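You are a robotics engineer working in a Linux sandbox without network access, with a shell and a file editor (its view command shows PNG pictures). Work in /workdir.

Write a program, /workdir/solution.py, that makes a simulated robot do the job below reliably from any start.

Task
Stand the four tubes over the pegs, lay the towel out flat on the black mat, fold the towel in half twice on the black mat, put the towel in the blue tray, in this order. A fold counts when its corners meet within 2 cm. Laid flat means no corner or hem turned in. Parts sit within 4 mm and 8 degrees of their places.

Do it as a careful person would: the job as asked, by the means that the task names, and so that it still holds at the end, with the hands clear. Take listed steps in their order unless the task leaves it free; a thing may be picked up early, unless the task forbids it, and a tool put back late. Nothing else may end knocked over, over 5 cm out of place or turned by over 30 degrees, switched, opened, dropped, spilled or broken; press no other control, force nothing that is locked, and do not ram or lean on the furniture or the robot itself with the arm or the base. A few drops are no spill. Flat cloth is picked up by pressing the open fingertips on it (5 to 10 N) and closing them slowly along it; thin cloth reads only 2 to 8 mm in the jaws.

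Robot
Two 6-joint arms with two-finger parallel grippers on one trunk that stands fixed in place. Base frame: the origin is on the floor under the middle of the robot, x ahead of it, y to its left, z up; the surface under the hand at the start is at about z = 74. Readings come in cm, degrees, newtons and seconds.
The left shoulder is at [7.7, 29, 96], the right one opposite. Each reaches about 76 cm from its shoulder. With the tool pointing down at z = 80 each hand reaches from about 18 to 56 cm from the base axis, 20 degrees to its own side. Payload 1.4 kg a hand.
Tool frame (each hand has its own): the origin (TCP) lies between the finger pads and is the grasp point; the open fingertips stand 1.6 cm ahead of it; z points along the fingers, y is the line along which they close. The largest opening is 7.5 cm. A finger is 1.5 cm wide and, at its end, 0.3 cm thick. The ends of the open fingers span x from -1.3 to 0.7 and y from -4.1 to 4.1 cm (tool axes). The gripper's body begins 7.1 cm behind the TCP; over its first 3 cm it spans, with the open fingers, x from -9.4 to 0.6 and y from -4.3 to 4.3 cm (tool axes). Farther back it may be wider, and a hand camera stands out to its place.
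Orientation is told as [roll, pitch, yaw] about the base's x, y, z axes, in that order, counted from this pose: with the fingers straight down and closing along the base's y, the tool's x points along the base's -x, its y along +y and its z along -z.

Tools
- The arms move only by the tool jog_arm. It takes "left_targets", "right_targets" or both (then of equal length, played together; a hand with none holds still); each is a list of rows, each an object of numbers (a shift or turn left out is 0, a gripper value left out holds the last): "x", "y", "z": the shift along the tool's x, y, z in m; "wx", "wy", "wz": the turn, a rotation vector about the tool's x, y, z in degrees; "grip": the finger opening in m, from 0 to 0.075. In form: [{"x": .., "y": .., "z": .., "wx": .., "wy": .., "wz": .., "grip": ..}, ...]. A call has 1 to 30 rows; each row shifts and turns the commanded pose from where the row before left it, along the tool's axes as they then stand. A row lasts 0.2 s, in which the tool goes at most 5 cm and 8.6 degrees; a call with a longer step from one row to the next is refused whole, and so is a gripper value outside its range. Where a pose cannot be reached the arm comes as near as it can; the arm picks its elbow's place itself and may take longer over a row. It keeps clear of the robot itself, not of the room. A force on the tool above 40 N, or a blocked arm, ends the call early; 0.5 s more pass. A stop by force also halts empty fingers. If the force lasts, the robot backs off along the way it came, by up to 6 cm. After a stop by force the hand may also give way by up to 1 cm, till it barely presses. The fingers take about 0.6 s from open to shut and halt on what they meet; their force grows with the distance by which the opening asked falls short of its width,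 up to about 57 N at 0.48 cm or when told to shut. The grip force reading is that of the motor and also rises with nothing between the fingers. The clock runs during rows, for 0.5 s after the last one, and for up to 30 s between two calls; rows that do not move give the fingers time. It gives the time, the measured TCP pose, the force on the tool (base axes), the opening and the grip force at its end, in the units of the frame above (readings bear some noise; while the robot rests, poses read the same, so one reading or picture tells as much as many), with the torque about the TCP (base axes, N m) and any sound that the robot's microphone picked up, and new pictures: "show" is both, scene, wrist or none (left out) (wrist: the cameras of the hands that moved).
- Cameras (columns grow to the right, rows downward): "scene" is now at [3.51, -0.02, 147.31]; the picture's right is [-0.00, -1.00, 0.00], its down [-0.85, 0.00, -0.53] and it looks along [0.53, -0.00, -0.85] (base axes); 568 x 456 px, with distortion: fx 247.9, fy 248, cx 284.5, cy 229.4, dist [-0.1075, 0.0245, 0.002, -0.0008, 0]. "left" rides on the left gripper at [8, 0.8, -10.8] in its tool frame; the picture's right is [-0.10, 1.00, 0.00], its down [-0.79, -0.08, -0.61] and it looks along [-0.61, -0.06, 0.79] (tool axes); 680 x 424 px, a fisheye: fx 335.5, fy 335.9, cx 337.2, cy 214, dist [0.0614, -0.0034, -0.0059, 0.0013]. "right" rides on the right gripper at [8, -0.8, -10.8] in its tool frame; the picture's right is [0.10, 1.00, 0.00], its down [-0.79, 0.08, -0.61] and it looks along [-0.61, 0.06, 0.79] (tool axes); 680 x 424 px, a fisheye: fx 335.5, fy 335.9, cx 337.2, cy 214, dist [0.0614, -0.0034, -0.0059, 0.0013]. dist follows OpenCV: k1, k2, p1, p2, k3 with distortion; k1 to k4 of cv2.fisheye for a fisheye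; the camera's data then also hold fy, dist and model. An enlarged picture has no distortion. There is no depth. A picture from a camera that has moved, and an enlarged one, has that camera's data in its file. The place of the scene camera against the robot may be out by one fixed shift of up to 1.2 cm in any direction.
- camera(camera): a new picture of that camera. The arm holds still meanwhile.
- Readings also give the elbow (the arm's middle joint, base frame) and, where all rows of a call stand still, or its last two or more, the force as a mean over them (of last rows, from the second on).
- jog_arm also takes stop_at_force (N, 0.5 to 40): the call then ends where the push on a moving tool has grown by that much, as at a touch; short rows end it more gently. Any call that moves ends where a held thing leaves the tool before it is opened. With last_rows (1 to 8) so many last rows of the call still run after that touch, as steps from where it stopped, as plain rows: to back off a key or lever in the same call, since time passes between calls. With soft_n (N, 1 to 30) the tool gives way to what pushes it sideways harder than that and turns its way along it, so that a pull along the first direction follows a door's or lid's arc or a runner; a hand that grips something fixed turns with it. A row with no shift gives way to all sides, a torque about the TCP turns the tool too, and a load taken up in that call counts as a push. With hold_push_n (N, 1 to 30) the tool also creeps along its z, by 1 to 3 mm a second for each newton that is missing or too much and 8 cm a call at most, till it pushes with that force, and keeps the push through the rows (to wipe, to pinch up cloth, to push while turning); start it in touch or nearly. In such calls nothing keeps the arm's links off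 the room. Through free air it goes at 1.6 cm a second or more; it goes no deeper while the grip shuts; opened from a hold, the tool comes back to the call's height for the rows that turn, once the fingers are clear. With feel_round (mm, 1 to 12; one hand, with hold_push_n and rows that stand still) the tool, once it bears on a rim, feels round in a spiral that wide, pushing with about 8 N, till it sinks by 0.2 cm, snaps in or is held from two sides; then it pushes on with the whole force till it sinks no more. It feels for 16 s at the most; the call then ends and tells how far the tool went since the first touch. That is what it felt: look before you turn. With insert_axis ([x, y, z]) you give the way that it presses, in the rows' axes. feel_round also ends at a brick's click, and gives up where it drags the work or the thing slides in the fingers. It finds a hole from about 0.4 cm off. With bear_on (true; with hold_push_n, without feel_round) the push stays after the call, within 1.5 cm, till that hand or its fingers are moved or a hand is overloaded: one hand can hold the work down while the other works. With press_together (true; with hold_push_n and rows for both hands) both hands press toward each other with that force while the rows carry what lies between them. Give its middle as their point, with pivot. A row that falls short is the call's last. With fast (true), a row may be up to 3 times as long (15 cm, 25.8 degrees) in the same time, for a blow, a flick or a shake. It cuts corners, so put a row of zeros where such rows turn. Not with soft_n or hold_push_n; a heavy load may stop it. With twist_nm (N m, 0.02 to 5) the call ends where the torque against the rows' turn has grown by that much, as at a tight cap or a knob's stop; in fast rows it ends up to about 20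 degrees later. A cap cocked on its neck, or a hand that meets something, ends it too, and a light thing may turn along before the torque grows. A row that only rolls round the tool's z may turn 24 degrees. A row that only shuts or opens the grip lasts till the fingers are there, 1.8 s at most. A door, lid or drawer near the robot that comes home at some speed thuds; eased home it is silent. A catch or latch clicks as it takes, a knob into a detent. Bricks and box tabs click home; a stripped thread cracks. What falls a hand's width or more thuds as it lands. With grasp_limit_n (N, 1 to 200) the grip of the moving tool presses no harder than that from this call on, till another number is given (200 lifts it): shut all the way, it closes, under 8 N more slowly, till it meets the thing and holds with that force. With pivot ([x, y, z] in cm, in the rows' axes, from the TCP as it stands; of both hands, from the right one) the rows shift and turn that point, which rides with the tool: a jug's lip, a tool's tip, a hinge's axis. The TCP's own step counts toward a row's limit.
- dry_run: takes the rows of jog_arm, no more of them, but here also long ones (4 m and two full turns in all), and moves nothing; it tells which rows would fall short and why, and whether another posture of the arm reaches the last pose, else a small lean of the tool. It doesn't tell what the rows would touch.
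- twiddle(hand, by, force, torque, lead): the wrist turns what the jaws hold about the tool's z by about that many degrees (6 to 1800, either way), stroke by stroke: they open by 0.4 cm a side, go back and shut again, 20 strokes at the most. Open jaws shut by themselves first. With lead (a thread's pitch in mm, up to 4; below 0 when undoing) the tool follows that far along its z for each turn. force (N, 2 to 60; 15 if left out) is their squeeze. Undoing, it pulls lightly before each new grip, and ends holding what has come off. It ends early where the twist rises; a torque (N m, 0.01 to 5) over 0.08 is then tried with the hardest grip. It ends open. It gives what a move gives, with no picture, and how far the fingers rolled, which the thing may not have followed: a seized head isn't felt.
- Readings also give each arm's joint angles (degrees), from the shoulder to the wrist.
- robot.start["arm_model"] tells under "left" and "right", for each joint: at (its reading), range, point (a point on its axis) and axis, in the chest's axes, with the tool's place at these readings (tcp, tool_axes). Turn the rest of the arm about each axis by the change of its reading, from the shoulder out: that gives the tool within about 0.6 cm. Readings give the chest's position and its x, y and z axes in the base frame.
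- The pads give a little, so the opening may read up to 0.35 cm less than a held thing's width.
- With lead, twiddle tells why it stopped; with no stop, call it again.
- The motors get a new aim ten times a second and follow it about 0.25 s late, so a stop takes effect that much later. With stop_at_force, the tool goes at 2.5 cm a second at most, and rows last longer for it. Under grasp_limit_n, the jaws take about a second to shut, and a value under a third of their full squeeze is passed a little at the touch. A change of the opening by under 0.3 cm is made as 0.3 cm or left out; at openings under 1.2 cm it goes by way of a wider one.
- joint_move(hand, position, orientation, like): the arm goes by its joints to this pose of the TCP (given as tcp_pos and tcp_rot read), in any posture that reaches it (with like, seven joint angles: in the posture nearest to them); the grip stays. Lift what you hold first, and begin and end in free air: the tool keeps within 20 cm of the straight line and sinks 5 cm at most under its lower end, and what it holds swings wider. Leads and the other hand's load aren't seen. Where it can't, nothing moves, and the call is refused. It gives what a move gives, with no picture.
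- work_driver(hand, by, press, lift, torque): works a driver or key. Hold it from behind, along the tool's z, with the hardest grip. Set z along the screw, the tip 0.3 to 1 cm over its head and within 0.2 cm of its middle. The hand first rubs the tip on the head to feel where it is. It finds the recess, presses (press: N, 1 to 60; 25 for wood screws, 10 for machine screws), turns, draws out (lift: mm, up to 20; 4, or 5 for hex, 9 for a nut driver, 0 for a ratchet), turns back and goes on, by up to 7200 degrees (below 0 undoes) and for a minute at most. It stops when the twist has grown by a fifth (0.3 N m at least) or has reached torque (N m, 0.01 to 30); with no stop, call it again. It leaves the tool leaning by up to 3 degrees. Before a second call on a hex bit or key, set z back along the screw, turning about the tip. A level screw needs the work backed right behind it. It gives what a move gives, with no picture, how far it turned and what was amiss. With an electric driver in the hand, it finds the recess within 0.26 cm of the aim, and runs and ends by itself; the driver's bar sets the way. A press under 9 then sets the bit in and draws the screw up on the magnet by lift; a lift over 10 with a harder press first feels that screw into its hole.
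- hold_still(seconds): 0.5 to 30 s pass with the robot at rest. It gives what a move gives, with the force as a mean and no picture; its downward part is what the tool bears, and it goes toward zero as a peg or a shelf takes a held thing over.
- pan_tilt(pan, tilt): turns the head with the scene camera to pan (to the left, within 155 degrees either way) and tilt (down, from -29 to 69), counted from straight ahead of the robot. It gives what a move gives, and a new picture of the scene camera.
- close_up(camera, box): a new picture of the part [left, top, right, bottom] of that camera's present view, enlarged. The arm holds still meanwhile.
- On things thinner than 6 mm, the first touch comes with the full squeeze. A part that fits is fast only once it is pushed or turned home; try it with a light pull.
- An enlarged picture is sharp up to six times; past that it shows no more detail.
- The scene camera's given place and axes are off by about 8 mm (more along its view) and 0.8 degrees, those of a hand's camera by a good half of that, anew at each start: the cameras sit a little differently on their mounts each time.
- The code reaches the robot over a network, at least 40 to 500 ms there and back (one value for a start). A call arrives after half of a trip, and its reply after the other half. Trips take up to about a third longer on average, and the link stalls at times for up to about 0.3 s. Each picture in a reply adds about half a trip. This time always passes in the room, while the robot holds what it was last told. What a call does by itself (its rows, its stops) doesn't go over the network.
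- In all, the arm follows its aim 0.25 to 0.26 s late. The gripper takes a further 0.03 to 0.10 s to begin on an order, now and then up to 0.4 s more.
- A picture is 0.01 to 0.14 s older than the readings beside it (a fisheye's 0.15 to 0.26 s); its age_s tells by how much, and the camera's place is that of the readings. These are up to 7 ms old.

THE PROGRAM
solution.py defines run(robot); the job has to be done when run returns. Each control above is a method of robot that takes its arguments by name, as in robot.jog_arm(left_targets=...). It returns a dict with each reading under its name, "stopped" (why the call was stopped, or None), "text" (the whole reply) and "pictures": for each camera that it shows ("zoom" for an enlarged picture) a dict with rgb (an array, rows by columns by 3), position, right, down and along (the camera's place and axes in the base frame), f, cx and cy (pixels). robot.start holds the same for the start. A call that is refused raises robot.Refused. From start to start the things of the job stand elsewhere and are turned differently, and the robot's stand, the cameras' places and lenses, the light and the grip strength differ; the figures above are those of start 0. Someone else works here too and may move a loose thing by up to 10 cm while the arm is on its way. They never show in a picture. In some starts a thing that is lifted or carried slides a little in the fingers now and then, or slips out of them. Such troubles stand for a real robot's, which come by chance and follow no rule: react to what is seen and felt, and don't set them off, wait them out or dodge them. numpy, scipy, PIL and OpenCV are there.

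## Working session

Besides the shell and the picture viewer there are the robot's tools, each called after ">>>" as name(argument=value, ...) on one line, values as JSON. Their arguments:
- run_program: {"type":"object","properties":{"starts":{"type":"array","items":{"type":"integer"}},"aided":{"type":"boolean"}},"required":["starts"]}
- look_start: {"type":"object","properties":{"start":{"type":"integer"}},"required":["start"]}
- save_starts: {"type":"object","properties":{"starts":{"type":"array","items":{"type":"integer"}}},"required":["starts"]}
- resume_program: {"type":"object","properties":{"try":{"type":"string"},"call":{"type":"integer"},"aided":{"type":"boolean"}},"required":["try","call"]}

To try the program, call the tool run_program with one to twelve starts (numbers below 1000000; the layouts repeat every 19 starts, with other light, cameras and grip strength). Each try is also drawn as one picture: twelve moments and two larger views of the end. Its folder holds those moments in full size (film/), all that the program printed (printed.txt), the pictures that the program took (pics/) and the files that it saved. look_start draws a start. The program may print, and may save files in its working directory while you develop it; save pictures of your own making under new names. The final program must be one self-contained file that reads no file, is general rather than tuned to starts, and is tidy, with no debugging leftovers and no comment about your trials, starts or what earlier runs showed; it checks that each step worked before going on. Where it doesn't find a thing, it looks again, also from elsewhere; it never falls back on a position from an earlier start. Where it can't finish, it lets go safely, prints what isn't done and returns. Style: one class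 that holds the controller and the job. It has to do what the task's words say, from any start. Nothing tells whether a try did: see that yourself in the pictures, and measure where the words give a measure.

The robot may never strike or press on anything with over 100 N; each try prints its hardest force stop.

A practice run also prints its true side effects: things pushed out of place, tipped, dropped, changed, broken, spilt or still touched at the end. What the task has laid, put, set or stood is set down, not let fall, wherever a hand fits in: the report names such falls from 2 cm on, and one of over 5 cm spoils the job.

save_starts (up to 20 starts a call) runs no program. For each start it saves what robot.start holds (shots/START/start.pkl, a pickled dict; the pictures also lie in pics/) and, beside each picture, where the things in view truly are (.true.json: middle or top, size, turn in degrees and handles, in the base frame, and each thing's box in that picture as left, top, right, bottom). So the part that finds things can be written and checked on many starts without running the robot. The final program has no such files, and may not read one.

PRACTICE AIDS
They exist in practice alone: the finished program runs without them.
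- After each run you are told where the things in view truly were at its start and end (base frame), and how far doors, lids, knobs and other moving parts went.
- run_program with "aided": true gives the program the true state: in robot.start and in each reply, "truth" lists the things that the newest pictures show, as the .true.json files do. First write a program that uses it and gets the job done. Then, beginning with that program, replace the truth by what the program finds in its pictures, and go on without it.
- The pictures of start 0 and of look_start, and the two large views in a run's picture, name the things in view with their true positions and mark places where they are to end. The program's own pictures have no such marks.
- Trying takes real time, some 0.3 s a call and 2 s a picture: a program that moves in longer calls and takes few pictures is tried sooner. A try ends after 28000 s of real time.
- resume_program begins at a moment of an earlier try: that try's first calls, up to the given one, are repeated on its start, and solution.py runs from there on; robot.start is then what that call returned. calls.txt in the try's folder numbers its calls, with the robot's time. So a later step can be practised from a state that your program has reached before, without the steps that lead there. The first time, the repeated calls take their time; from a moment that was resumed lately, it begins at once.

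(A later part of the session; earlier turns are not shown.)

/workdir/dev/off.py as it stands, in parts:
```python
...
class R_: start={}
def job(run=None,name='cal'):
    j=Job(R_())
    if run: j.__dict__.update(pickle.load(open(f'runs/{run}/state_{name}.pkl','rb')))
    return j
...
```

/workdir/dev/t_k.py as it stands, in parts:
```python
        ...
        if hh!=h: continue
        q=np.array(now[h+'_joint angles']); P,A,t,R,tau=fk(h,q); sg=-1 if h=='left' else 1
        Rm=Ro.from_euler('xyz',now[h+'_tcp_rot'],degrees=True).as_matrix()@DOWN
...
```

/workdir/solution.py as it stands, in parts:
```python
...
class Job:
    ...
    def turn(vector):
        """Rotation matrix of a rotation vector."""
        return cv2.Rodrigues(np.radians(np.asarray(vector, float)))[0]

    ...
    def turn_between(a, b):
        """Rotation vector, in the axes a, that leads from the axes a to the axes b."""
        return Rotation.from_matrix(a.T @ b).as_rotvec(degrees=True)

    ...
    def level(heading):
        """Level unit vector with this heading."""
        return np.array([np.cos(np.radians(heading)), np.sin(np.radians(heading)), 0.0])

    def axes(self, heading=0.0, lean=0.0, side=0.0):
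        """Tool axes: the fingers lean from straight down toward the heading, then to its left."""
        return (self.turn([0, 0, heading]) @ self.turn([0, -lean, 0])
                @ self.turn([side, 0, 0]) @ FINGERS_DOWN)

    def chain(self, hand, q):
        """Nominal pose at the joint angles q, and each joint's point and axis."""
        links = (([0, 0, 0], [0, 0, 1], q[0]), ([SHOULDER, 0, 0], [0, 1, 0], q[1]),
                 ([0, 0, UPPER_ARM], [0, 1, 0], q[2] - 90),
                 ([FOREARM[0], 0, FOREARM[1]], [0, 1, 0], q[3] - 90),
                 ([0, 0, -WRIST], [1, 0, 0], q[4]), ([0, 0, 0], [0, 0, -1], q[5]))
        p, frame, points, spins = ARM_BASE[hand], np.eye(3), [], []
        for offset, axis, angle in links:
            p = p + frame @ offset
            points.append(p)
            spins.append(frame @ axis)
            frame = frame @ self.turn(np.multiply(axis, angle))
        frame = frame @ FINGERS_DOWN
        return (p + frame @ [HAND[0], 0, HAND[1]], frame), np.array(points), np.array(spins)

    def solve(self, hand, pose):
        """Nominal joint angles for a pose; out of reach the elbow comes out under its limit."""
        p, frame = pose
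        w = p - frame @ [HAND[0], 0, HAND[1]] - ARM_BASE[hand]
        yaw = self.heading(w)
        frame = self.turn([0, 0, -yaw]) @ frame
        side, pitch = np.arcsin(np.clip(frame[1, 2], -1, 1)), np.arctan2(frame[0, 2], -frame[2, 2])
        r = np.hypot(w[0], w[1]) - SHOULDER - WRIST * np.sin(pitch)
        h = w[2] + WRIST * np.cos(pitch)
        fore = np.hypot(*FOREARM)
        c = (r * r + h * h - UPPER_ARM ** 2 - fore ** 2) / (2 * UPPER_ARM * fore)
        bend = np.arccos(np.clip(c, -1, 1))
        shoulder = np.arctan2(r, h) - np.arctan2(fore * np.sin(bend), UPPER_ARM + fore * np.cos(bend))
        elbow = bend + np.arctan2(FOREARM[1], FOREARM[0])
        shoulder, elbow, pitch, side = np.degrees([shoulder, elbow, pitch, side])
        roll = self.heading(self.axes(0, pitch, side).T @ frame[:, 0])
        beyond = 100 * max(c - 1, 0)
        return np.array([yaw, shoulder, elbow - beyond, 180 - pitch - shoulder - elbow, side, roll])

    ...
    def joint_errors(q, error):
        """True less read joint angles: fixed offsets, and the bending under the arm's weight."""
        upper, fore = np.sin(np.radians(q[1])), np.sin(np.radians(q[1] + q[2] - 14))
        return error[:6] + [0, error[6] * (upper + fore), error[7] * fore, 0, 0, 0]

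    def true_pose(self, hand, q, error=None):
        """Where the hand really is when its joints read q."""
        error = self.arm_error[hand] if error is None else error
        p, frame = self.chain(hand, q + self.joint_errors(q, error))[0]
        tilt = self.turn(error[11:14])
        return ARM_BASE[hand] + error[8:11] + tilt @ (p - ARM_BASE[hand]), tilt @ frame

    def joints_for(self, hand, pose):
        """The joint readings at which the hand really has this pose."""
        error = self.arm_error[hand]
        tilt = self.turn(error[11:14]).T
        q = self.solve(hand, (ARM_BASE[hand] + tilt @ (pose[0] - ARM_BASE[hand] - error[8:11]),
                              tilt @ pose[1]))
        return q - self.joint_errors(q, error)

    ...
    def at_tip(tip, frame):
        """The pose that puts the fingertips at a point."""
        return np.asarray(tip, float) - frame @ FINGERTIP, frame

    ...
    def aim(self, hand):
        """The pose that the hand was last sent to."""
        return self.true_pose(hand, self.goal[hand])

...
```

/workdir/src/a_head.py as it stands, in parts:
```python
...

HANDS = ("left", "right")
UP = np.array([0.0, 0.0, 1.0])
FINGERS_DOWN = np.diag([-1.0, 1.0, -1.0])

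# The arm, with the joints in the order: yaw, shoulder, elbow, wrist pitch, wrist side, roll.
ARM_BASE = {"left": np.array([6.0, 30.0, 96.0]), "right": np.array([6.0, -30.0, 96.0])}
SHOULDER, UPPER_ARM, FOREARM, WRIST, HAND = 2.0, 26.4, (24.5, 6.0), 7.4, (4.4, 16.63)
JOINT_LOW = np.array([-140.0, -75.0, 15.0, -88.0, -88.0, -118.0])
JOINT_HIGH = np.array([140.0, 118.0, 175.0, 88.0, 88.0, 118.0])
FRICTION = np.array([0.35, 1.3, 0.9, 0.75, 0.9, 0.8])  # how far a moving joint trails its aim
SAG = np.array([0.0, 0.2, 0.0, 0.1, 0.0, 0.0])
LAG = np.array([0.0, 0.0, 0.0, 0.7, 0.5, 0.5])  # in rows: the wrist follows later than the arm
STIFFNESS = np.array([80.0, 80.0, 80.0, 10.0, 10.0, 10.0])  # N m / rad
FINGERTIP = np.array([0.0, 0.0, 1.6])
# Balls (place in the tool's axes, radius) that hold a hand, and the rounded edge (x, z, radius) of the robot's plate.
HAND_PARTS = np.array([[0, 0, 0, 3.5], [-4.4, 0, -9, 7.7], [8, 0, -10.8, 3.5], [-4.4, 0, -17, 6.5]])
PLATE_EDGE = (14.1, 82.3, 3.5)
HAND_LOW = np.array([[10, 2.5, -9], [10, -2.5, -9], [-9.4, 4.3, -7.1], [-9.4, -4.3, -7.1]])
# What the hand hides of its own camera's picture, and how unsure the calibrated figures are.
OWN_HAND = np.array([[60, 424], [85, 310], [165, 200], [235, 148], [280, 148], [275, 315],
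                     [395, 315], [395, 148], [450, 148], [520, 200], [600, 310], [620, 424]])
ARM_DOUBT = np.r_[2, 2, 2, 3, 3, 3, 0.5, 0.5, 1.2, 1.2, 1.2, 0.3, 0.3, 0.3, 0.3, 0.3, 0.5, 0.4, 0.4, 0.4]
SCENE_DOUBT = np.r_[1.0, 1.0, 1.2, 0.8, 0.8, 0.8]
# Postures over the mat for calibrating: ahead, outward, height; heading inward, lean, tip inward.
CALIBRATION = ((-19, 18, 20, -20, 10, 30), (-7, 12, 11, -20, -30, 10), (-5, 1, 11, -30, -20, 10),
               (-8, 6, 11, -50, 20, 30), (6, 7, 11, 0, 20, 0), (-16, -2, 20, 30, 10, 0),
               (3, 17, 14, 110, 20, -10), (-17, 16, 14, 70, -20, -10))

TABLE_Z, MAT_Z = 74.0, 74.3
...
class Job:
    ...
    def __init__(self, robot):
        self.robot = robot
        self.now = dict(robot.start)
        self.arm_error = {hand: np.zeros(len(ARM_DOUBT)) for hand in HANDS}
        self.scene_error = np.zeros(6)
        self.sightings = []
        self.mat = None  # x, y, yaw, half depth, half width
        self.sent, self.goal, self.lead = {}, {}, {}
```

```bash
cd /workdir; cat dev/mixin.py dev/e16.py dev/build.sh dev/show.sh dev/off.py dev/t7.py dev/t9.py; nproc; free -g
```

```text
import pickle, time, sys, os
np.set_printoptions(precision=2, suppress=True, linewidth=200)
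class Dev(Job):
    def __init__(self, robot):
        super().__init__(robot); self.calls = 0; self.t0 = time.time(); self.logf = open('log.txt', 'w'); self.nview = 0
        os.makedirs('v', exist_ok=True)
    def log(self, *a):
        print(f"[{self.calls} t={self.now.get('t')} rt={time.time()-self.t0:.0f}]", *a, file=self.logf, flush=True)
    def call(self, tool, **kw):
        r = super().call(tool, **kw); self.calls += 1
        known = ('left_', 'right_', 'chest', 'head pan', 'left joints', 'right joints')
        odd = {k: v for k, v in r.items() if not k.startswith(known) and k not in ('t', 'text', 'pictures', 'truth', 'taken', 'stops so far') and v}
        if odd: self.log('ODD', tool, odd)
        return r
    def look(self, camera, box=None):
        v = super().look(camera, box); self.nview += 1
        d = {k: x for k, x in v.items() if k != 'rgb'}; d['truth'] = self.now.get('truth'); d['mat'] = self.mat
        d['hands'] = {h: self.pose(h) for h in HANDS}; d['widths'] = {h: self.now.get(h + '_width') for h in HANDS}
        name = f'v/{self.calls:04d}_{camera}' + ('' if box is None else '_z')
        pickle.dump(d, open(name + '.pkl', 'wb')); cv2.imwrite(name + '.png', v['rgb'][:, :, ::-1]); v['name'] = name
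        return v
    def say(self, h, tag=''):
        p, R = self.pose(h); g, G = self.aim(h)
        self.log(tag, h, 'p', p, 'tip', p + R @ FINGERTIP, 'err', p - g, 'dq', self.joints(h) - self.goal[h], 'F', np.array(self.now[h + '_contact_force']), 'w', self.now[h + '_width'], 'g', self.now[h + '_gripper_force'])
    def save(self, name):
        d = {k: v for k, v in self.__dict__.items() if k not in ('robot', 'logf', 't0')}
        pickle.dump(d, open(f'state_{name}.pkl', 'wb')); self.log('SAVED', name)
    def restore(self, run, name):
        self.__dict__.update(pickle.load(open(f'/workdir/runs/{run}/state_{name}.pkl', 'rb')))
        self.now.update(self.robot.start)
    def truth(self, name):
        return [t for t in (self.now.get('truth') or []) if t['name'] == name]
    def cal(self, p):
        T = np.array(self.mat_true)
        return (np.asarray(p, float) - T) @ self.turn([0, 0, self.mat[2]]).T + [self.mat[0], self.mat[1], MAT_Z]
    def corners_true(self):
        t = self.truth('towel')
        if self.truth('black mat'): self.mat_true = self.truth('black mat')[0]['top']
        return (self.cal(t[0]['own_corners']), t[0]['lies_open']) if t else (None, None)
    def shot(self, pts=None, tag=''):
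        v = self.close_look(self.overview, self.mat_corners(grow=3) if pts is None else pts)
        c, o = self.corners_true()
        self.log('shot', v['name'], tag, None if c is None else c.round(1).tolist(), o, None if c is None else np.linalg.norm(c - np.roll(c, -1, 0), axis=1))
        return v
    def at_tip(self, tip, R):
        return np.asarray(tip, float) - R @ FINGERTIP, R
    def pinch0(self, holds, opening=4.0, force=7.0, rows=8, travel=True):
        hs = list(holds)
        P = lambda dz: {h: self.at_tip(holds[h][0] + dz * UP, holds[h][1]) for h in hs}
        if travel: self.sweep(P(9), grip=opening)
        self.glide({h: [p] for h, p in P(1.2).items()}, step=2.5, grips=dict.fromkeys(hs, opening)); self.settle(*hs)
        for h in hs: self.say(h, 'near')
        self.glide({h: [p] for h, p in P(0).items()}, step=0.7)
        aims = {h: self.pushing(h, -force * UP) for h in hs}
        self.send({h: [aims[h]] * 2 for h in hs})
        for h in hs: self.say(h, 'push')
        self.send({h: [aims[h] + [0, 0, 0, 0, 0, 0.02 * (i % 2)] for i in range(rows)] for h in hs}, {h: np.linspace(opening, 0, rows + 1)[1:] for h in hs})
        for h in hs: self.say(h, 'shut')
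    def shake(self, offsets, hands):
        """offsets: world shifts from the present aim, one per row"""
        rows = {}
        for h in hands:
            R = self.chain(h, self.sent[h])[0][1]
            d = np.diff(np.vstack([np.zeros(3), offsets, np.zeros(3)]), axis=0) @ R / 100
            rows[h + '_targets'] = [dict(zip('xyz', r.tolist())) for r in d]
        return self.call('jog_arm', fast=True, **rows)
    def best_axes(self, hand, tips, headings=None, leans=(0, 10, 20, 30, 40, 50, 60, 70), need=8):
        tips = np.atleast_2d(tips); b = self.bearing(hand, tips[0])
        best = None
        for hd in (headings if headings is not None else b + np.array([0, -20, 20, -40, 40])):
            off = abs((hd - b + 180) % 360 - 180)
            for ln in leans:
                R = self.axes(hd, ln); r = self.room(hand, *[self.at_tip(t, R) for t in tips])
                s = 5 * min(r, need) - 0.3 * abs(ln) - 0.05 * off
                if best is None or s > best[0]: best = (s, R, r, hd, ln)
        return best[1]
    @property
    def no(self): return int(os.getcwd().split('start')[-1])
    def hang(self, h, tag=''):
        m = np.array([self.mat[0], self.mat[1], MAT_Z]); s = 1 if h == 'left' else -1
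        t = np.array([43, m[1] + 0 * s, MAT_Z + 42]); p, R = self.aim(h)
        Rt = self.axes(-s * 35, 55)
        mid = (np.array([(p[0] + t[0]) / 2, p[1], 100]), R @ self.turn(self.turn_between(R, Rt) * 0.6))
        self.move(h, mid, self.at_tip(t, Rt)); self.call('hold_still', seconds=1); self.say(h, 'hang')
        self.shot(t + np.array([[6, 12, 4], [6, -12, 4], [-6, -12, -42], [-6, 12, -42]]), tag)
        c, _ = self.corners_true()
        if c is not None: self.log('DIST', tag, np.linalg.norm(c - t, axis=1).round(1))
        return c
    def draglay(self, h, release=True):
        m = np.array([self.mat[0], self.mat[1], MAT_Z]); s = 1 if h == 'left' else -1
        x = min(m[0] + 2, 45); y = m[1]
        self.move(h, self.at_tip([x, y - s * 6, MAT_Z + 36], self.axes(-s * 40, 55)), self.at_tip([x, y - s * 2, MAT_Z + 18], self.axes(-s * 40, 30)), self.at_tip([x, y + s * 16, MAT_Z + 2], self.axes(-s * 40, 15)), step=3)
        if release:
            self.grip({h: 4}); self.move(h, self.at_tip([x, y + s * 19, MAT_Z + 12], self.axes(-s * 40, 15))); self.park(h)
    def inward(self, v, c, r=3.0):
        rgb, grid = self.plan_view(v, c, (r, r)); m = self.cloth(rgb)[0] & (np.linalg.norm(grid - [c[0], c[1], MAT_Z], axis=-1) < r)
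        return self.unit((grid[m].mean(0) - c) * [1, 1, 0]) if m.any() else None
    def pinch_axes(self, hand, tip, heading, slack=(0, -20, 20, -40, 40), other=None):
        best = None
        for hd, cost in [(heading + f + d, abs(d)) for f in (0, 180) for d in slack]:
            for ln in (15, 5, 25, -5, 35, -15, 40, -25):
                R = self.axes(hd, ln); P = [self.at_tip(tip + dz * UP, R) for dz in (0, 7)]
                r = min(self.room(hand, *P), 3 * min(self.apart({hand: p, **(other or {})}) for p in P))
                off = abs((hd - self.bearing(hand, tip) + 180) % 360 - 180)
                s = 10 * min(r, 5) - cost - 0.4 * abs(ln - 15) - 0.1 * off
                if best is None or s > best[0]: best = (s, R, r, hd, ln)
        self.log('pinch axes', hand, np.round(best[2:], 1))
        return best[1]
    def carry(self, ways, step=3.5, frames=None):
        P = {}
        for h, tips in ways.items():
            s = 1 if h == 'left' else -1
            R = frames[h] if frames else self.axes(-s * 50, 30)
            P[h] = [self.easy(h, np.array(t, float), R) for t in tips]
        return self.glide(P, step)
    def lay(self, w, drop=28, ahead=None, low=2.0):
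        mx, my = self.mat[:2]; x1 = max(mx - 14, 26.5); x0 = min(x1 + 31, mx + 17)
        W = lambda x, z, w=w: {h: [x, my + s * w / 2, MAT_Z + z] for h, s in zip(HANDS, (1, -1))}
        self.carry({h: [self.tip(h) + 8 * UP, W(48, drop + 6, w - 3)[h], W(x0, drop + 3)[h]] for h in HANDS}); self.call('hold_still', seconds=1)
        for h in HANDS: self.say(h, 'taut')
        self.shot(np.array([[x0, my + 22, 110], [x0, my - 22, 110], [45, my - 22, 74], [45, my + 22, 74]]), 'spread')
        self.carry({h: [W(x0 - 2, drop - 1)[h], W((x0 + x1) / 2, drop / 2 - 1)[h], W(x1 + 2, low + 1)[h], W(x1, low)[h]] for h in HANDS}, step=3)
    def let_go(self, *hands):
        self.grip(dict.fromkeys(hands, 3.0))
        self.carry({h: [self.tip(h) + [0, (3 if h == 'left' else -3), 3], self.tip(h) + [0, (6 if h == 'left' else -6), 14]] for h in hands}, frames={h: self.aim(h)[1] for h in hands}); self.park(*hands)
    def pinch1(self, holds, opening=4.0, force=7.0, mode='B', travel=True):
        hs = list(holds)
        P = lambda dz: {h: self.at_tip(holds[h][0] + dz * UP, holds[h][1]) for h in hs}
        if travel: self.sweep(P(8), grip=opening)
        self.glide({h: [p] for h, p in P(1.2).items()}, step=2.5, grips=dict.fromkeys(hs, opening)); self.settle(*hs)
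        self.glide({h: [p] for h, p in P(0).items()}, step=0.7)
        aims = {h: self.pushing(h, -force * UP) for h in hs}
        self.send({h: [aims[h]] * 2 for h in hs})
        for h in hs: self.say(h, 'push')
        if mode == 'A': self.call('jog_arm', grasp_limit_n=200, **{h + '_targets': [{'grip': 0}] for h in hs})
        if mode == 'B': self.call('jog_arm', grasp_limit_n=55, **{h + '_targets': [{'grip': 0}] for h in hs})
        if mode == 'S': self.call('jog_arm', grasp_limit_n=7.5, **{h + '_targets': [{'grip': 0}] for h in hs}); self.call('jog_arm', grasp_limit_n=200, **{h + '_targets': [{'grip': 0}] for h in hs})
        if mode == 'M': self.call('jog_arm', grasp_limit_n=20, **{h + '_targets': [{'grip': 0}] for h in hs})
        if mode == 'C': self.call('jog_arm', grasp_limit_n=200, **{h + '_targets': [{'grip': g / 100} for g in [*np.linspace(opening, 1.3, 4)[1:], 0]] for h in hs})
        for h in hs: self.say(h, 'shut ' + mode)
        self.glide({h: [p] for h, p in P(3).items()}, step=1.5)
        for h in hs: self.say(h, 'lifted')
        return all(self.now[h + '_width'] > 0.13 for h in hs)
    def corner_hold(self, hand, corner, inward, depth=3.0, opening=4.5, other=None, slack=(0, -15, 15, -30, 30, -45, 45)):
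        """fingertip point and axes for a tip pinch"""
        best = None; b = self.heading(inward)
        for d in slack:
            u = self.level(b + d); tip = np.r_[corner[:2], MAT_Z] + depth * inward - opening / 2 * u
            for f in (90, -90):
                hd = b + d + f
                for ln in (15, 5, 25, -5, 35, -15, 45, -25):
                    R = self.axes(hd, ln); P = [self.at_tip(tip + dz * UP, R) for dz in (0, 7)]
                    r = min(self.room(hand, *P), 3 * min(self.apart({hand: p, **(other or {})}) for p in P))
                    off = abs((hd - self.bearing(hand, tip) + 180) % 360 - 180)
                    s = 10 * min(r, 6) - 0.7 * abs(d) - 0.4 * abs(ln - 15) - 0.15 * off
                    if best is None or s > best[0]: best = (s, tip, R, r, hd, ln, d)
        self.log('hold', hand, np.round(best[3:], 1))
        return best[1], best[2]
    def real_tip(self, h):
        p, R = self.pose(h); return p + R @ FINGERTIP
    def pinch2(self, holds, opening=4.5, force=6.0, travel=True):
        hs = list(holds)
        P = lambda dz: {h: self.at_tip(holds[h][0] + dz * UP, holds[h][1]) for h in hs}
        if travel: self.sweep(P(8), grip=opening)
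        self.glide({h: [p] for h, p in P(1.2).items()}, step=2.5, grips=dict.fromkeys(hs, opening)); self.settle(*hs, within=0.3, tries=2)
        self.glide({h: [p] for h, p in P(0).items()}, step=0.7)
        aims = {h: self.pushing(h, -force * UP) for h in hs}
        self.send({h: [aims[h]] * 2 for h in hs})
        self.grip(dict.fromkeys(hs, 0))
        for h in hs: self.say(h, 'shut')
        self.glide({h: [self.at_tip(self.real_tip(h) + 3 * UP, holds[h][1])] for h in hs}, step=1.5)
        ok = all(self.now[h + '_width'] > 0.13 for h in hs); self.log('PINCH', hs, ok, [self.now[h + '_width'] for h in hs])
        return ok
    def span(self): return np.linalg.norm(self.real_tip('left') - self.real_tip('right'))
    def lay2(self, w, drop=28, low=2.0):
        mx, my = self.mat[:2]; x1 = max(mx - 14, 26.5); x0 = min(x1 + 29, mx + 15)
        W = lambda x, z, w: {h: [x, my + s * w / 2, MAT_Z + z] for h, s in zip(HANDS, (1, -1))}
        self.carry({h: [self.tip(h) + 8 * UP, W(46, drop + 6, w - 6)[h], W(x0, drop + 3, w)[h]] for h in HANDS}); self.call('hold_still', seconds=0.5)
        self.log('span', w, self.span()); w = min(w, self.span() - 0.3)
        self.carry({h: [W(x0 - 2, drop - 1, w)[h], W((x0 + x1) / 2, drop / 2 - 1, w)[h], W(x1 + 2, low + 1, w)[h], W(x1, low, w)[h]] for h in HANDS}, step=3)
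    def lay_away(self, length, low=2.5, slack=0.0):
        mx, my = self.mat[:2]; w = self.span() - slack; x1 = mx + length / 2 - 1; x0 = max(x1 - length - 1, 23)
        W = lambda x, z, hd, ln: {h: self.at_tip([x, my + s * w / 2, MAT_Z + z], self.axes(s * hd, ln)) for h, s in zip(HANDS, (1, -1))}
        ways = [W(x1 - 10, 20, -40, 40), W(x0 + 6, length + 4, -35, 60), W(x0, length + 3, -35, 60)]
        self.glide({h: [p[h] for p in ways] for h in HANDS}); self.call('hold_still', seconds=1)
        self.log('span', w, self.span())
        ways = [W(x0 + 1, length - 2, -35, 60), W((x0 + x1) / 2 - 1, length / 2 - 1, -40, 45), W(x1 - 2, low + 1, -45, 35), W(x1, low, -45, 35)]
        self.glide({h: [p[h] for p in ways] for h in HANDS}, step=3)
    def leave(self, hands, out, R=None):
        R = {h: self.aim(h)[1] for h in hands}; T = {h: self.tip(h) for h in hands}
        self.glide({h: [self.at_tip(T[h] + 0.5 * out[h] + 3 * UP, R[h]), self.easy(h, T[h] + 14 * UP, R[h])] for h in hands}); self.park(*hands)
def box(p,r=7): return np.array(p)+np.array([[r,r,0],[-r,-r,0],[r,-r,0],[-r,r,0]])
def take(j,h,k):
    for i in range(3):
        v=j.shot(None,'take'); c,_=j.corners_true(); d=j.inward(v,c[k])
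        if j.pinch2({h:j.corner_hold(h,c[k],d)}): return
        j.grip({h:4.5}); j.move(h,j.at_tip(j.tip(h)+8*UP,j.aim(h)[1])); j.park(h)
    raise Unfinished('pinch')
def first(j):
    j.calibrate(); j.look('scene'); c,_=j.corners_true(); j.save('cal')
    h='left'; mid=j.cal(j.truth('towel')[0]['centre'])
    ex=j.unit((c[2]-c[1])*[1,1,0]); ey=np.cross(UP,ex)
    t=mid-1*ex+4*ey
    for z in (77,76.2,75.4,74.7):
        t[2]=z; R=j.best_axes(h,[t,t+10*UP])
        if z==77: j.sweep({h:j.at_tip(t+9*UP,R)},grip=2.5)
        j.move(h,j.at_tip(t+2.5*UP,R),step=2,grip=2.5); j.settle(h); j.move(h,j.at_tip(t,R),step=1.5)
        j.grip({h:0}); j.say(h,f'shut {z}')
        if j.now['left_width']>0.13: break
    mx,my=j.mat[:2]; x=min(mx+2,46)
    j.carry({h:[t+12*UP,[50,t[1]-8,MAT_Z+36],[x,my-13,MAT_Z+37]]}); j.call('hold_still',seconds=1); j.shot(np.array([[x,my+10,116],[x,my-25,116],[x-8,my-25,74],[x-8,my+10,74]]),'hang'); c,_=j.corners_true()
    D=np.linalg.norm(c-j.tip(h),axis=1); j.log('DIST',D); j.save('hang')
    j.carry({h:[[x,my+10,MAT_Z+14],[x,my+17,MAT_Z+12]]},step=3); v=j.shot(None,'trail'); c,_=j.corners_true(); j.save('trail')
    q=c[:,1].argmin(); take(j,'right',q); L=j.span()
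    j.lay2(min(L+2,36)); j.let_go('left'); v=j.shot(None,'onefold'); c,_=j.corners_true(); j.save('onefold')
    q2=max([(q+1)%4,(q+3)%4],key=lambda i:c[i,0]); take(j,'left',q2)
    j.lay2(28); j.save('held'); j.let_go(*HANDS); j.shot(None,'pass1'); j.save('pass1')
def far_pair(j):
    c,_=j.corners_true(); k=np.argsort(-c[:,0])[:2]; k=k[np.argsort(-c[k,1])]
    ey=j.unit((c[k[0]]-c[k[1]])*[1,1,0]); ex=np.cross(ey,UP); yaw=j.heading(ex); H={}
    for h,s,i in (('left',1,k[0]),('right',-1,k[1])):
        u=j.unit(-ex-s*ey); H[h]=(np.r_[c[i,:2],MAT_Z]+0.75*u,j.axes(yaw-s*45,35 if c[i,0]>57 else 25))
    return H,(26 if set(k) in ({0,1},{2,3}) else 30)
def release(j,var):
    S=dict(zip(HANDS,(1,-1))); out={h:j.unit([1,S[h],0]) for h in HANDS}; R={h:j.aim(h)[1] for h in HANDS}; T={h:j.tip(h) for h in HANDS}
    at=lambda h,o,dz: j.at_tip(T[h]+o*out[h]+dz*UP,R[h])
    if var in (0,1): j.grip(dict.fromkeys(HANDS,4.5))
    if var==2: j.glide({h:[at(h,3,0)] for h in HANDS},step=0.8,grips=dict.fromkeys(HANDS,3))
    if var==3: j.grip(dict.fromkeys(HANDS,3)); j.glide({h:[at(h,5,0)] for h in HANDS},step=1)
    T={h:j.tip(h) for h in HANDS}
    j.glide({h:[at(h,0.5,3),j.at_tip(T[h]+[-6,8*S[h],14],R[h])] for h in HANDS}); j.park(*HANDS)
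def run(robot):
    j=Dev(robot); first(j); var=j.no%4
    H,length=far_pair(j); j.pinch2(H); j.save('far')
    j.lay_away(length,low=(2.5,4,1.5,0.4)[var]); j.save('laid')
    for h in HANDS: j.look(h,[200,60,480,260])
    release(j,var); j.shot(None,'pass2'); j.save('pass2')
#!/bin/bash
# usage: build.sh experiment.py
cd /workdir; cat src/*.py dev/mixin.py $1 > solution.py; python3 -m py_compile solution.py; rm -rf __pycache__
#!/bin/bash
# show.sh run cols width [glob]
cd /workdir; r=$(ls -d runs/$1* | head -1); python3 dev/mont.py pics/m.png ${2:-4} ${3:-450} $r/v/${4:-*}.png
import sys,glob,json,os,pickle; sys.path.insert(0,'/workdir/dev'); os.chdir('/workdir')
from mont import mont
exec(''.join(open(f).read() for f in sorted(glob.glob('src/*.py'))))
np.set_printoptions(precision=2, suppress=True, linewidth=200)
class R_: start={}
def job(run=None,name='cal'):
    j=Job(R_())
    if run: j.__dict__.update(pickle.load(open(f'runs/{run}/state_{name}.pkl','rb')))
    return j
def view(f):
    f=f[:-4] if f.endswith(('.png','.pkl')) else f
    v=pickle.load(open(f+'.pkl','rb')); v['rgb']=cv2.imread(f+'.png')[:,:,::-1].copy(); v['name']=f; return v
def truth(i):
    d={}
    for c in ['scene','left','right']:
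        for o in json.load(open(f'/workdir/shots/{i%19}/pics/000_{c}.true.json'))['things']:
            o=dict(o);o.pop('box',None); d[json.dumps(o)]=o
    T={}
    for o in d.values(): T.setdefault(o['name'],[]).append(o)
    return T
def bgr(v): return v['rgb'][:,:,::-1].copy()
def ip(p): return tuple(int(round(float(x))) for x in p)
exec(open('/workdir/dev/off.py').read())
import re
def cases(pat):
    out=[]
    for r in sorted(glob.glob('runs/'+pat)):
        if not os.path.exists(r+'/log.txt'): continue
        for l in open(r+'/log.txt'):
            m=re.search(r'shot (\S+) (\w*) (\[\[.*\]\]) ([\d.]+)',l)
            if m: out.append((r+'/'+m[1],m[2],np.array(json.loads(m[3])),float(m[4])))
    return out
if __name__=='__main__':
    j=job(); ims=[]
    C=[c for c in cases('026*') if c[1]=='trail'][:8]+[c for c in cases('026_start4[0257]') if c[1]=='pass1']
    for f,tag,c,o in C:
        v=view(f); rgb,grid=j.plan_view(v,v['mat'][:2],(19,23)); im=rgb[:,:,::-1].copy()
        for k,p in enumerate(c):
            q=ip(((p[:2]-grid[0,0,:2])/CELL)[::-1]); cv2.circle(im,q,4,(255,0,0),1); cv2.putText(im,str(k),(q[0]+5,q[1]),0,0.5,(255,100,0),1)
        ims.append(im[::-1,::-1].copy() if 0 else im)
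    mont('pics/m.png',4,460,ims)
exec(open('/workdir/dev/off.py').read())
j=job(); ims=[]
for r in ['026_start43','026_start42']:
    v=view(sorted(glob.glob(f'runs/{r}/v/*_scene.png'))[0]); t,g=j.table_and_grey(v['rgb']); print(j.find_mat(v))
    im=bgr(v); m=im.copy(); m[t]=(0,255,0); m[g]=(255,0,0); ims+=[im,m]
mont('pics/m.png',2,800,ims)
for f in sorted(glob.glob('runs/0[12]*/v/000[0-9]_scene.png')):
    v=view(f); s=int(f.split('start')[1].split('/')[0]); T=truth(s)['black mat'][0]['top']
    l,r,b=j.tints(v['rgb'],2); a=j.project(v,[T,np.add(T,[21,0,0])]).astype(int); m=j.find_mat(v)
    print(s,[np.round([l[y,x],r[y,x],b[y,x]],2) for x,y in a], None if m is None else (m[:2]-T[:2]).round(1))
2
               total        used        free      shared  buff/cache   available
Mem:               3           0           3           0           0           3
Swap:              0           0           0
```

```bash
cd /workdir; ls runs | tr '\n' ' ' | cut -c1-1500; echo; cat dev/mont.py; python3 dev/mont.py pics/m.png 2 850 $(ls runs/026_start43/v/*_scene.png | head -1) $(ls runs/026_start40/v/*_scene.png | head -1) $(ls runs/026_start45/v/*_scene.png | head -1) $(ls runs/026_start46/v/*_scene.png | head -1)
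```

```text
002_start1 003_start1 004_start1 005_start1 006_start1 007_start1 008_start1 008_start3 008_start6 009_start1 009_start3 009_start6 010_start1 011_start1 011_start3 011_start6 012_start1 013_start1 014_start1 015_start1 016_start1 017_start1 018_start20 018_start21 018_start22 018_start23 018_start24 018_start25 018_start26 018_start27 018_start28 018_start29 018_start30 018_start31 019_start24 020_start24 021_start25 022_start40 022_start41 022_start42 022_start43 022_start44 022_start45 022_start46 022_start47 023_start47 024_start47 025_start47 026_start40 026_start41 026_start42 026_start43 026_start44 026_start45 026_start46 026_start47 026_start48 026_start49 026_start50 026_start51 027_start40 028_start47 029_start47 030_start47 031_start47 032_start47 033_start47 

import sys,cv2,numpy as np,os
# usage: mont.py out cols width files...
def mont(out,cols,w,files,label=True):
    ims=[]
    for f in files:
        im=cv2.imread(f) if isinstance(f,str) else f
        im=cv2.resize(im,(w,int(im.shape[0]*w/im.shape[1])),interpolation=cv2.INTER_AREA if w<im.shape[1] else cv2.INTER_CUBIC)
        if label and isinstance(f,str):
            parts=f.split('/'); t=(parts[1].replace('_start',':')+' ' if parts[0]=='runs' else '')+parts[-1][:-4]
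            cv2.putText(im,t,(3,13),0,0.42,(0,0,0),3);cv2.putText(im,t,(3,13),0,0.42,(0,255,255),1)
        ims.append(im)
    rows=[]
    for i in range(0,len(ims),cols):
        r=ims[i:i+cols];h=max(x.shape[0] for x in r)
        row=np.zeros((h,w*cols,3),np.uint8)
        for j,x in enumerate(r): row[:x.shape[0],j*w:(j+1)*w]=x
        rows.append(row)
    cv2.imwrite(out,np.vstack(rows))
if __name__=='__main__':
    mont(sys.argv[1],int(sys.argv[2]),int(sys.argv[3]),sys.argv[4:])
```

View /workdir/pics/m.png

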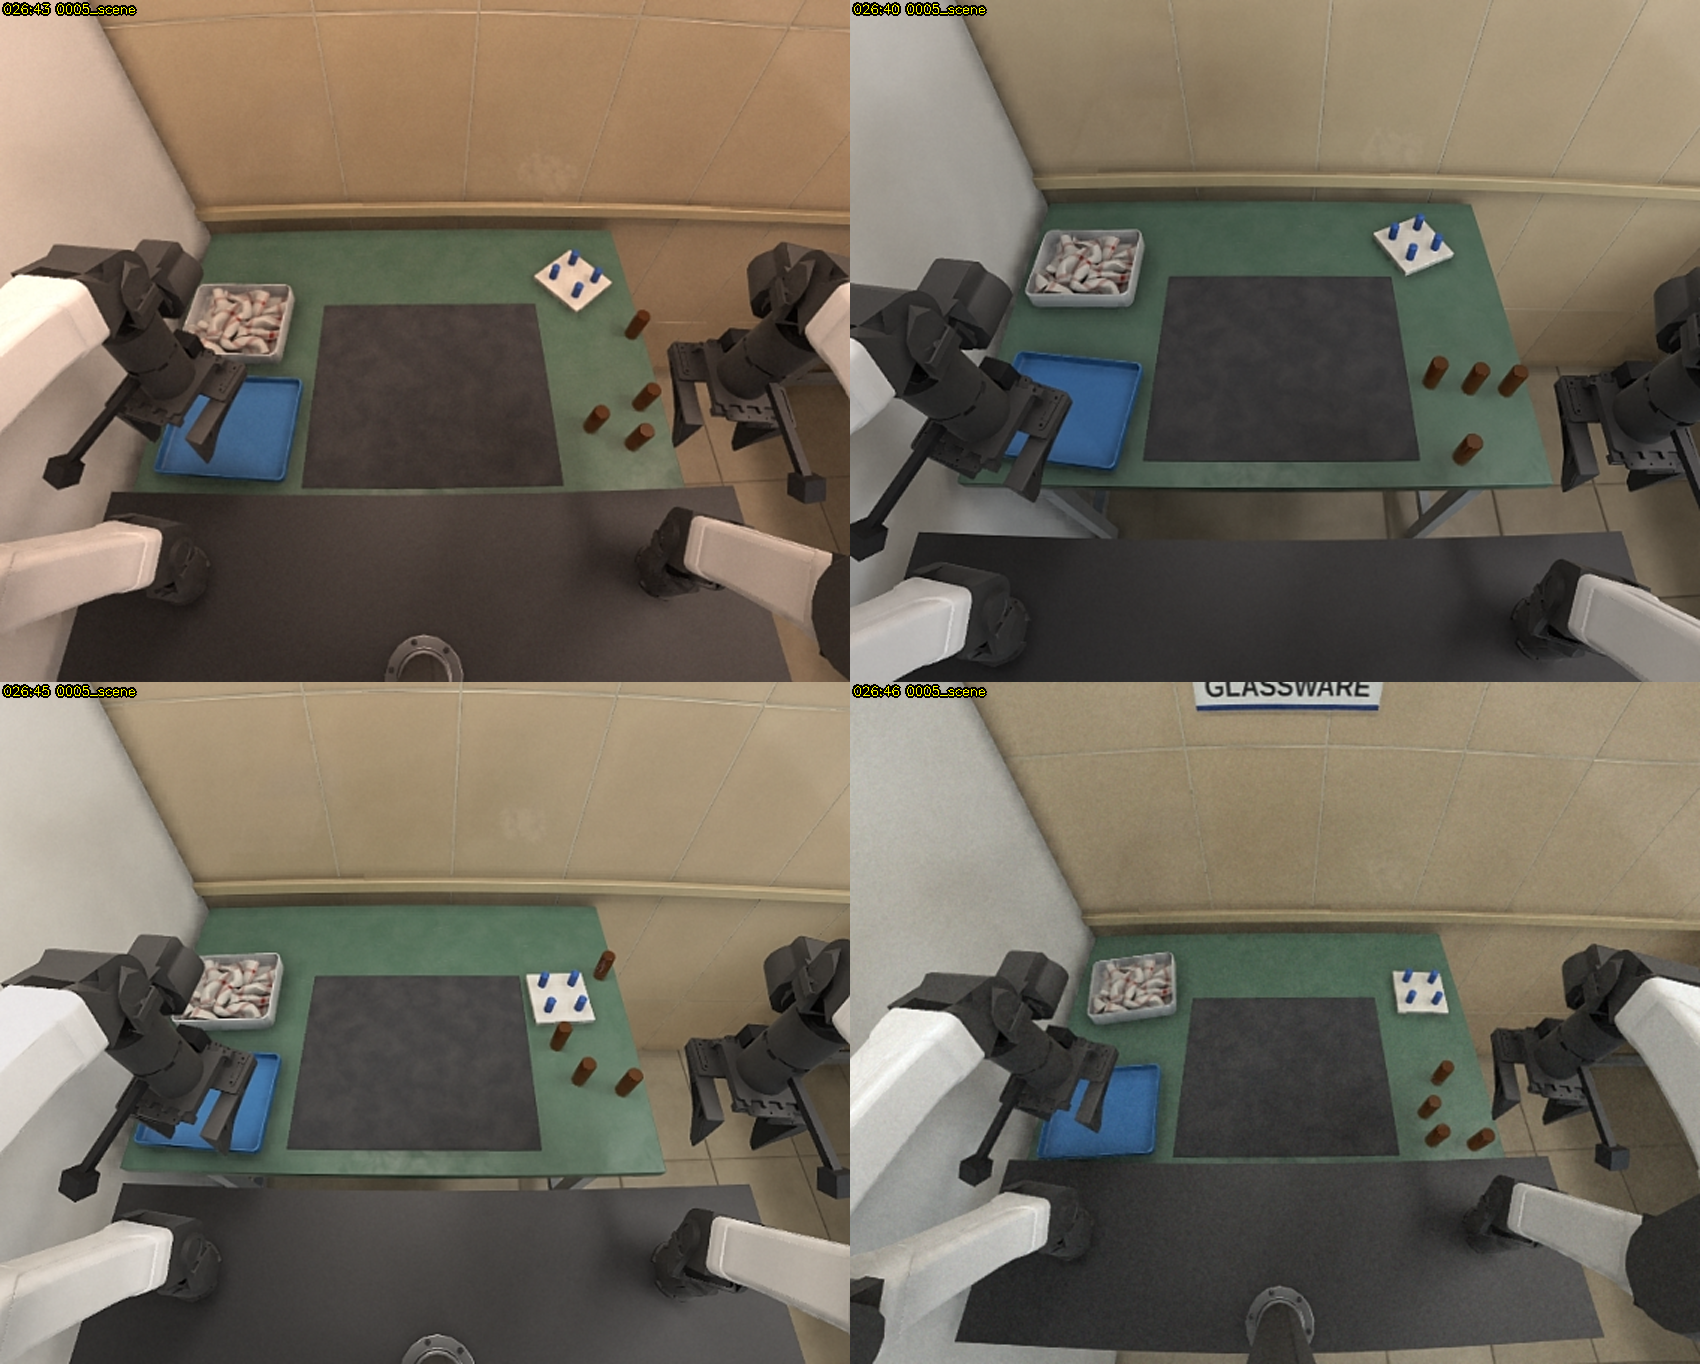

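```bash
cd /workdir; mkdir -p old; cp -r src old/src1; cp dev/mixin.py old/mixin1.py
cat > src/b_geom.py <<'EOF'
    # ------------------------------------------------------------------ geometry

    @staticmethod
    def turn(vector):
        """Rotation matrix of a rotation vector."""
        return cv2.Rodrigues(np.radians(np.asarray(vector, float)))[0]

    @staticmethod
    def turn_between(a, b):
        """Rotation vector, in the axes a, that leads from the axes a to the axes b."""
        return Rotation.from_matrix(a.T @ b).as_rotvec(degrees=True)

    @staticmethod
    def angle_between(a, b):
        return np.degrees(np.arccos(np.clip(((a * b).sum((-2, -1)) - 1) / 2, -1, 1)))

    @staticmethod
    def about(axis, angle):
        """Rotation matrices for angles about the x, y or z axis (0, 1 or 2)."""
        c, s = np.cos(np.radians(angle)), np.sin(np.radians(angle))
        i, j = (axis + 1) % 3, (axis + 2) % 3
        m = np.zeros(np.shape(angle) + (3, 3))
        m[..., axis, axis], m[..., i, i], m[..., j, j], m[..., j, i], m[..., i, j] = 1, c, c, s, -s
        return m

    @staticmethod
    def length(v):
        return np.linalg.norm(v, axis=-1)

    def unit(self, v):
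        return np.asarray(v, float) / (self.length(v)[..., None] + 1e-12)

    @staticmethod
    def heading(v):
        return np.degrees(np.arctan2(v[..., 1], v[..., 0]))

    def level(self, heading):
        """Level unit vector with this heading."""
        return self.about(2, heading)[..., 0]

    @staticmethod
    def every(*ranges):
        """All combinations of the values, as one flat array for each range."""
        return [values.ravel() for values in np.meshgrid(*ranges, indexing="ij")]

    def axes(self, heading=0.0, lean=0.0, side=0.0):
        """Tool axes: the fingers lean from straight down toward the heading, then to its left."""
        return self.about(2, heading) @ self.about(1, np.negative(lean)) @ self.about(0, side) @ FINGERS_DOWN

    def chain(self, hand, q):
        """Nominal pose at the joint angles q, and each joint's point and axis."""
        p, frame, points, spins = ARM_BASE[hand] + 0 * q[..., :3], np.eye(3), [], []
        for joint, (offset, axis, sign, zero) in enumerate(LINKS):
            p = p + frame @ offset
            frame = frame @ self.about(axis, sign * (q[..., joint] - zero))
            points.append(p)
            spins.append(sign * frame[..., axis])
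        frame = frame @ FINGERS_DOWN
        return (p + frame @ HAND, frame), np.stack(points, -2), np.stack(spins, -2)

    def solve(self, hand, pose):
        """Nominal joint angles for a pose; out of reach the elbow comes out under its limit."""
        p, frame = pose
        wrist = p - frame @ HAND - ARM_BASE[hand]
        yaw = self.heading(wrist)
        frame = self.about(2, -yaw) @ frame
        side, pitch = np.arcsin(np.clip(frame[..., 1, 2], -1, 1)), np.arctan2(frame[..., 0, 2], -frame[..., 2, 2])
        roll = np.arctan2(frame[..., 1, 0], frame[..., 1, 1])
        r = self.length(wrist[..., :2]) - SHOULDER - WRIST * np.sin(pitch)
        h = wrist[..., 2] + WRIST * np.cos(pitch)
        fore = np.hypot(*FOREARM)
        c = (r * r + h * h - UPPER_ARM ** 2 - fore ** 2) / (2 * UPPER_ARM * fore)
        bend = np.arccos(np.clip(c, -1, 1))
        shoulder = np.arctan2(r, h) - np.arctan2(fore * np.sin(bend), UPPER_ARM + fore * np.cos(bend))
        elbow = bend + np.arctan2(FOREARM[1], FOREARM[0])
        shoulder, elbow, pitch, side, roll = np.degrees([shoulder, elbow, pitch, side, roll])
        beyond = 100 * np.maximum(c - 1, 0)
        return np.stack([yaw, shoulder, elbow - beyond, 180 - pitch - shoulder - elbow, side, roll], -1)

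    @staticmethod
    def joint_errors(q, error):
        """True less read joint angles: fixed offsets, and the bending under the arm's weight."""
        upper, fore = np.sin(np.radians(q[..., 1:2])), np.sin(np.radians(q[..., 1:2] + q[..., 2:3] - 14))
        return error[:6] + error[6] * (upper + fore) * np.eye(6)[1] + error[7] * fore * np.eye(6)[2]

    def true_pose(self, hand, q, error=None):
        """Where the hand really is when its joints read q."""
        error = self.arm_error[hand] if error is None else error
        p, frame = self.chain(hand, q + self.joint_errors(q, error))[0]
        tilt = self.turn(error[11:14])
        return ARM_BASE[hand] + error[8:11] + (p - ARM_BASE[hand]) @ tilt.T, tilt @ frame

    def joints_for(self, hand, pose):
        """The joint readings at which the hand really has this pose."""
        error = self.arm_error[hand]
        tilt = self.turn(error[11:14])
        q = self.solve(hand, (ARM_BASE[hand] + (pose[0] - ARM_BASE[hand] - error[8:11]) @ tilt, tilt.T @ pose[1]))
        return q - self.joint_errors(q, error)

    def joints(self, hand):
        q = np.delete(np.array(self.now[hand + "_joint angles"], float), 2) - [0, 0, 0, 0, 90, 0]
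        return q * ([-1, 1, 1, 1, 1, -1] if hand == "left" else [1, 1, 1, 1, -1, 1])

    def pose(self, hand):
        return self.true_pose(hand, self.joints(hand))

    def aim(self, hand):
        """The pose that the hand was last sent to."""
        return self.true_pose(hand, self.goal[hand])

    @staticmethod
    def at_tip(tip, frame):
        """The pose that puts the fingertips at a point."""
        return np.asarray(tip, float) - frame @ FINGERTIP, frame

    def tip(self, hand):
        p, frame = self.pose(hand)
        return p + frame @ FINGERTIP

    def bearing(self, hand, point):
        return self.heading(point - ARM_BASE[hand])

    # ------------------------------------------------------------- room to move

    @staticmethod
    def carried(pose, points):
        """Where points that are given in the tool's axes lie at a pose."""
        return pose[0][..., None, :] + points @ np.swapaxes(pose[1], -1, -2)

    def balls(self, hand, q):
        """The middles of the balls (BALL_SIZES) that hold the hand, the forearm and the upper arm."""
        pose, points, _ = self.chain(hand, q)
        shoulder, elbow, wrist = np.moveaxis(points[..., 1:4, :], -2, 0)
        return np.concatenate([self.carried(pose, HAND_BALLS), np.linspace(wrist, elbow, 4, axis=-2),
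                               np.linspace(elbow, shoulder, 7, axis=-2)], -2)

    def gap(self, balls, others, sizes=BALL_SIZES, other_sizes=BALL_SIZES):
        between = self.length(balls[..., :, None, :] - others[..., None, :, :])
        return (between - sizes[:, None] - other_sizes).min((-2, -1))

    def room(self, hand, pose, other=None):
        """How far, in cm, the arm at poses stays from its limits, the robot, the wall and what is on the table.

        other is the pose of the other hand, where that one matters.
        """
        q = self.joints_for(hand, pose)
        balls, skin = self.balls(hand, q), self.carried(pose, HAND_SKIN)
        plate = np.hypot(np.maximum(balls[..., :4, 0] - PLATE_EDGE[0], 0), balls[..., :4, 2] - PLATE_EDGE[1])
        rooms = [np.minimum(q - JOINT_LOW, JOINT_HIGH - q).min(-1) / 3,
                 (plate - PLATE_EDGE[2] - BALL_SIZES[:4]).min(-1),
                 self.gap(balls[..., :4, :], balls[..., 8:, :], BALL_SIZES[:4], BALL_SIZES[8:]),
                 (self.wall - balls[..., 1] - BALL_SIZES).min(-1),
                 skin[..., 2].min(-1) - TABLE_Z]
        for x, y, radius, top in self.obstacles.values():
            rooms.append(np.maximum(self.length(skin[..., :2] - [x, y]) - radius, skin[..., 2] - top).min(-1))
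        if other is not None:
            rooms.append(self.gap(balls, self.balls(OTHER[hand], self.joints_for(OTHER[hand], other))))
        return np.min(rooms, axis=0)

    def best(self, hand, tips, frames, cost, other=None):
        """The number of the cheapest of the axes with room at all its fingertip points, and that room."""
        room = np.min([self.room(hand, self.at_tip(tip, frames), other) for tip in tips], axis=0)
        number = np.argmin(cost + 40 * np.maximum(ROOM - room, 0))
        return number, room[number]

    def easy(self, hand, tip, frame, before=None):
        """The fingertips at a point, with axes that have room and are near to the given ones."""
        cost = self.angle_between(np.eye(3), self.nudges)
        frames = frame @ self.nudges
        if before is not None:
            cost = cost + 0.5 * self.angle_between(before, frames)
        return self.at_tip(tip, frames[self.best(hand, [tip], frames, cost)[0]])

EOF
python3 - <<'EOF'
s=open('/workdir/src/a_head.py').read()
a=s.index('HANDS = '); b=s.index('# What the hand hides')
s=s[:a]+'''HANDS = ("left", "right")
OTHER = {"left": "right", "right": "left"}
SIDE = {"left": 1, "right": -1}
AHEAD, LEFT, UP = np.eye(3)
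FINGERS_DOWN = np.diag([-1.0, 1.0, -1.0])

# The arm, with the joints in the order: yaw, shoulder, elbow, wrist pitch, wrist side, roll.
ARM_BASE = {"left": np.array([6.0, 30.0, 96.0]), "right": np.array([6.0, -30.0, 96.0])}
SHOULDER, UPPER_ARM, FOREARM, WRIST, HAND = 2.0, 26.4, (24.5, 6.0), 7.4, np.array([4.4, 0, 16.63])
LINKS = (([0, 0, 0], 2, 1, 0), ([SHOULDER, 0, 0], 1, 1, 0), ([0, 0, UPPER_ARM], 1, 1, 90),  # offset, axis, sign, zero
         ([FOREARM[0], 0, FOREARM[1]], 1, 1, 90), ([0, 0, -WRIST], 0, 1, 0), ([0, 0, 0], 2, -1, 0))
JOINT_LOW = np.array([-140.0, -75.0, 15.0, -88.0, -88.0, -118.0])
JOINT_HIGH = np.array([140.0, 118.0, 175.0, 88.0, 88.0, 118.0])
FRICTION = np.array([0.35, 1.3, 0.9, 0.75, 0.9, 0.8])  # how far a moving joint trails its aim
SAG = np.array([0.0, 0.2, 0.0, 0.1, 0.0, 0.0])
LAG = np.array([0.0, 0.0, 0.0, 0.7, 0.5, 0.5])  # in rows: the wrist follows later than the arm
STIFFNESS = np.array([80.0, 80.0, 80.0, 10.0, 10.0, 10.0])  # N m / rad
FINGERTIP = np.array([0.0, 0.0, 1.6])
# The robot's shape: balls that hold hand, forearm and upper arm, points on the hand's body and
# camera (both in the tool's axes), and the rounded front edge (x, z, radius) of its plate.
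HAND_BALLS = np.array([[0, 0, 0], [-4.4, 0, -9], [8, 0, -10.8], [-4.4, 0, -17]])
BALL_SIZES = np.r_[3.5, 7.7, 3.5, 6.5, [6.0] * 3, 8.0, [3.0] * 7]
HAND_SKIN = np.array([*itertools.product((-9.4, -6, -2.7, 0.6), (-4.3, -1.4, 1.4, 4.3), (-7.1,)),
                      *itertools.product((-9.4, 0.6), (-4.3, -1.4, 1.4, 4.3), (-10, -13)),
                      *itertools.product((6, 10), (-2.5, 0, 2.5), (-12.6, -9))])
PLATE_EDGE = (14.1, 82.3, 3.5)
ROOM = 2.0  # what is wanted round the arm
'''+s[b:]
s=s.replace('''        self.sent, self.goal, self.lead = {}, {}, {}
''','''        self.wall = np.inf  # its y
        self.obstacles = {}  # upright cylinders: x, y, radius, top
        self.sent, self.goal, self.lead = {}, {}, {}
        turns = np.stack(self.every(*[np.arange(-96, 97, 12)] * 3), -1)
        self.nudges = Rotation.from_rotvec(turns[self.length(turns) < 100], degrees=True).as_matrix()
''')
open('/workdir/src/a_head.py','w').write(s)
EOF
cat > dev/t10.py <<'EOF'
exec(open('/workdir/dev/off.py').read())
import time
ns={}; exec(''.join(open(f).read() for f in sorted(glob.glob('old/src1/*.py'))),ns)
o=ns['Job'](R_()); j=job('026_start40'); o.arm_error=j.arm_error
rng=np.random.default_rng(0); Q=rng.uniform([-60,0,30,-80,-80,-110],[60,90,150,80,80,110],(200,6))
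for h in HANDS:
    P=j.true_pose(h,Q); print(max(np.abs(o.true_pose(h,q)[0]-p).max()+np.abs(o.true_pose(h,q)[1]-f).max() for q,p,f in zip(Q,*P)))
    q2=j.joints_for(h,P); print(max(np.abs(o.joints_for(h,(p,f))-q).max() for q,p,f in zip(q2,*P)), np.abs(o.chain(h,Q[0])[2]-j.chain(h,Q[0])[2]).max())
t=time.time(); print(len(j.nudges), j.easy('left',np.array([62,13,76.]),j.axes(-90,0))); print(time.time()-t)
t=time.time(); [j.chain('left',Q[0]) for _ in range(100)]; print((time.time()-t)/100); t=time.time(); [o.chain('left',Q[0]) for _ in range(100)]; print((time.time()-t)/100)
EOF
python3 dev/t10.py; grep -h -i -A3 "towel" runs/026_start40/*.txt | head -20 | cut -c1-600; ls runs/026_start40 | head -30
```

```text
2.886579864025407e-14
1.9184653865522705e-13 3.3306690738754696e-16
4.3076653355456074e-14
7.815970093361102e-14 3.3306690738754696e-16
2469 (array([61.71, 13.36, 77.53]), array([[ 0.23,  0.96,  0.18],
       [ 0.96, -0.18, -0.23],
       [-0.18,  0.23, -0.96]]))
0.012588739395141602
6.399631500244141e-05
7.369041442871093e-05
calls.txt
film
film.png
log.txt
pics
printed.txt
solution.py
state_cal.pkl
state_far.pkl
state_hang.pkl
state_held.pkl
state_laid.pkl
state_onefold.pkl
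state_pass1.pkl
state_pass2.pkl
state_trail.pkl
v
```

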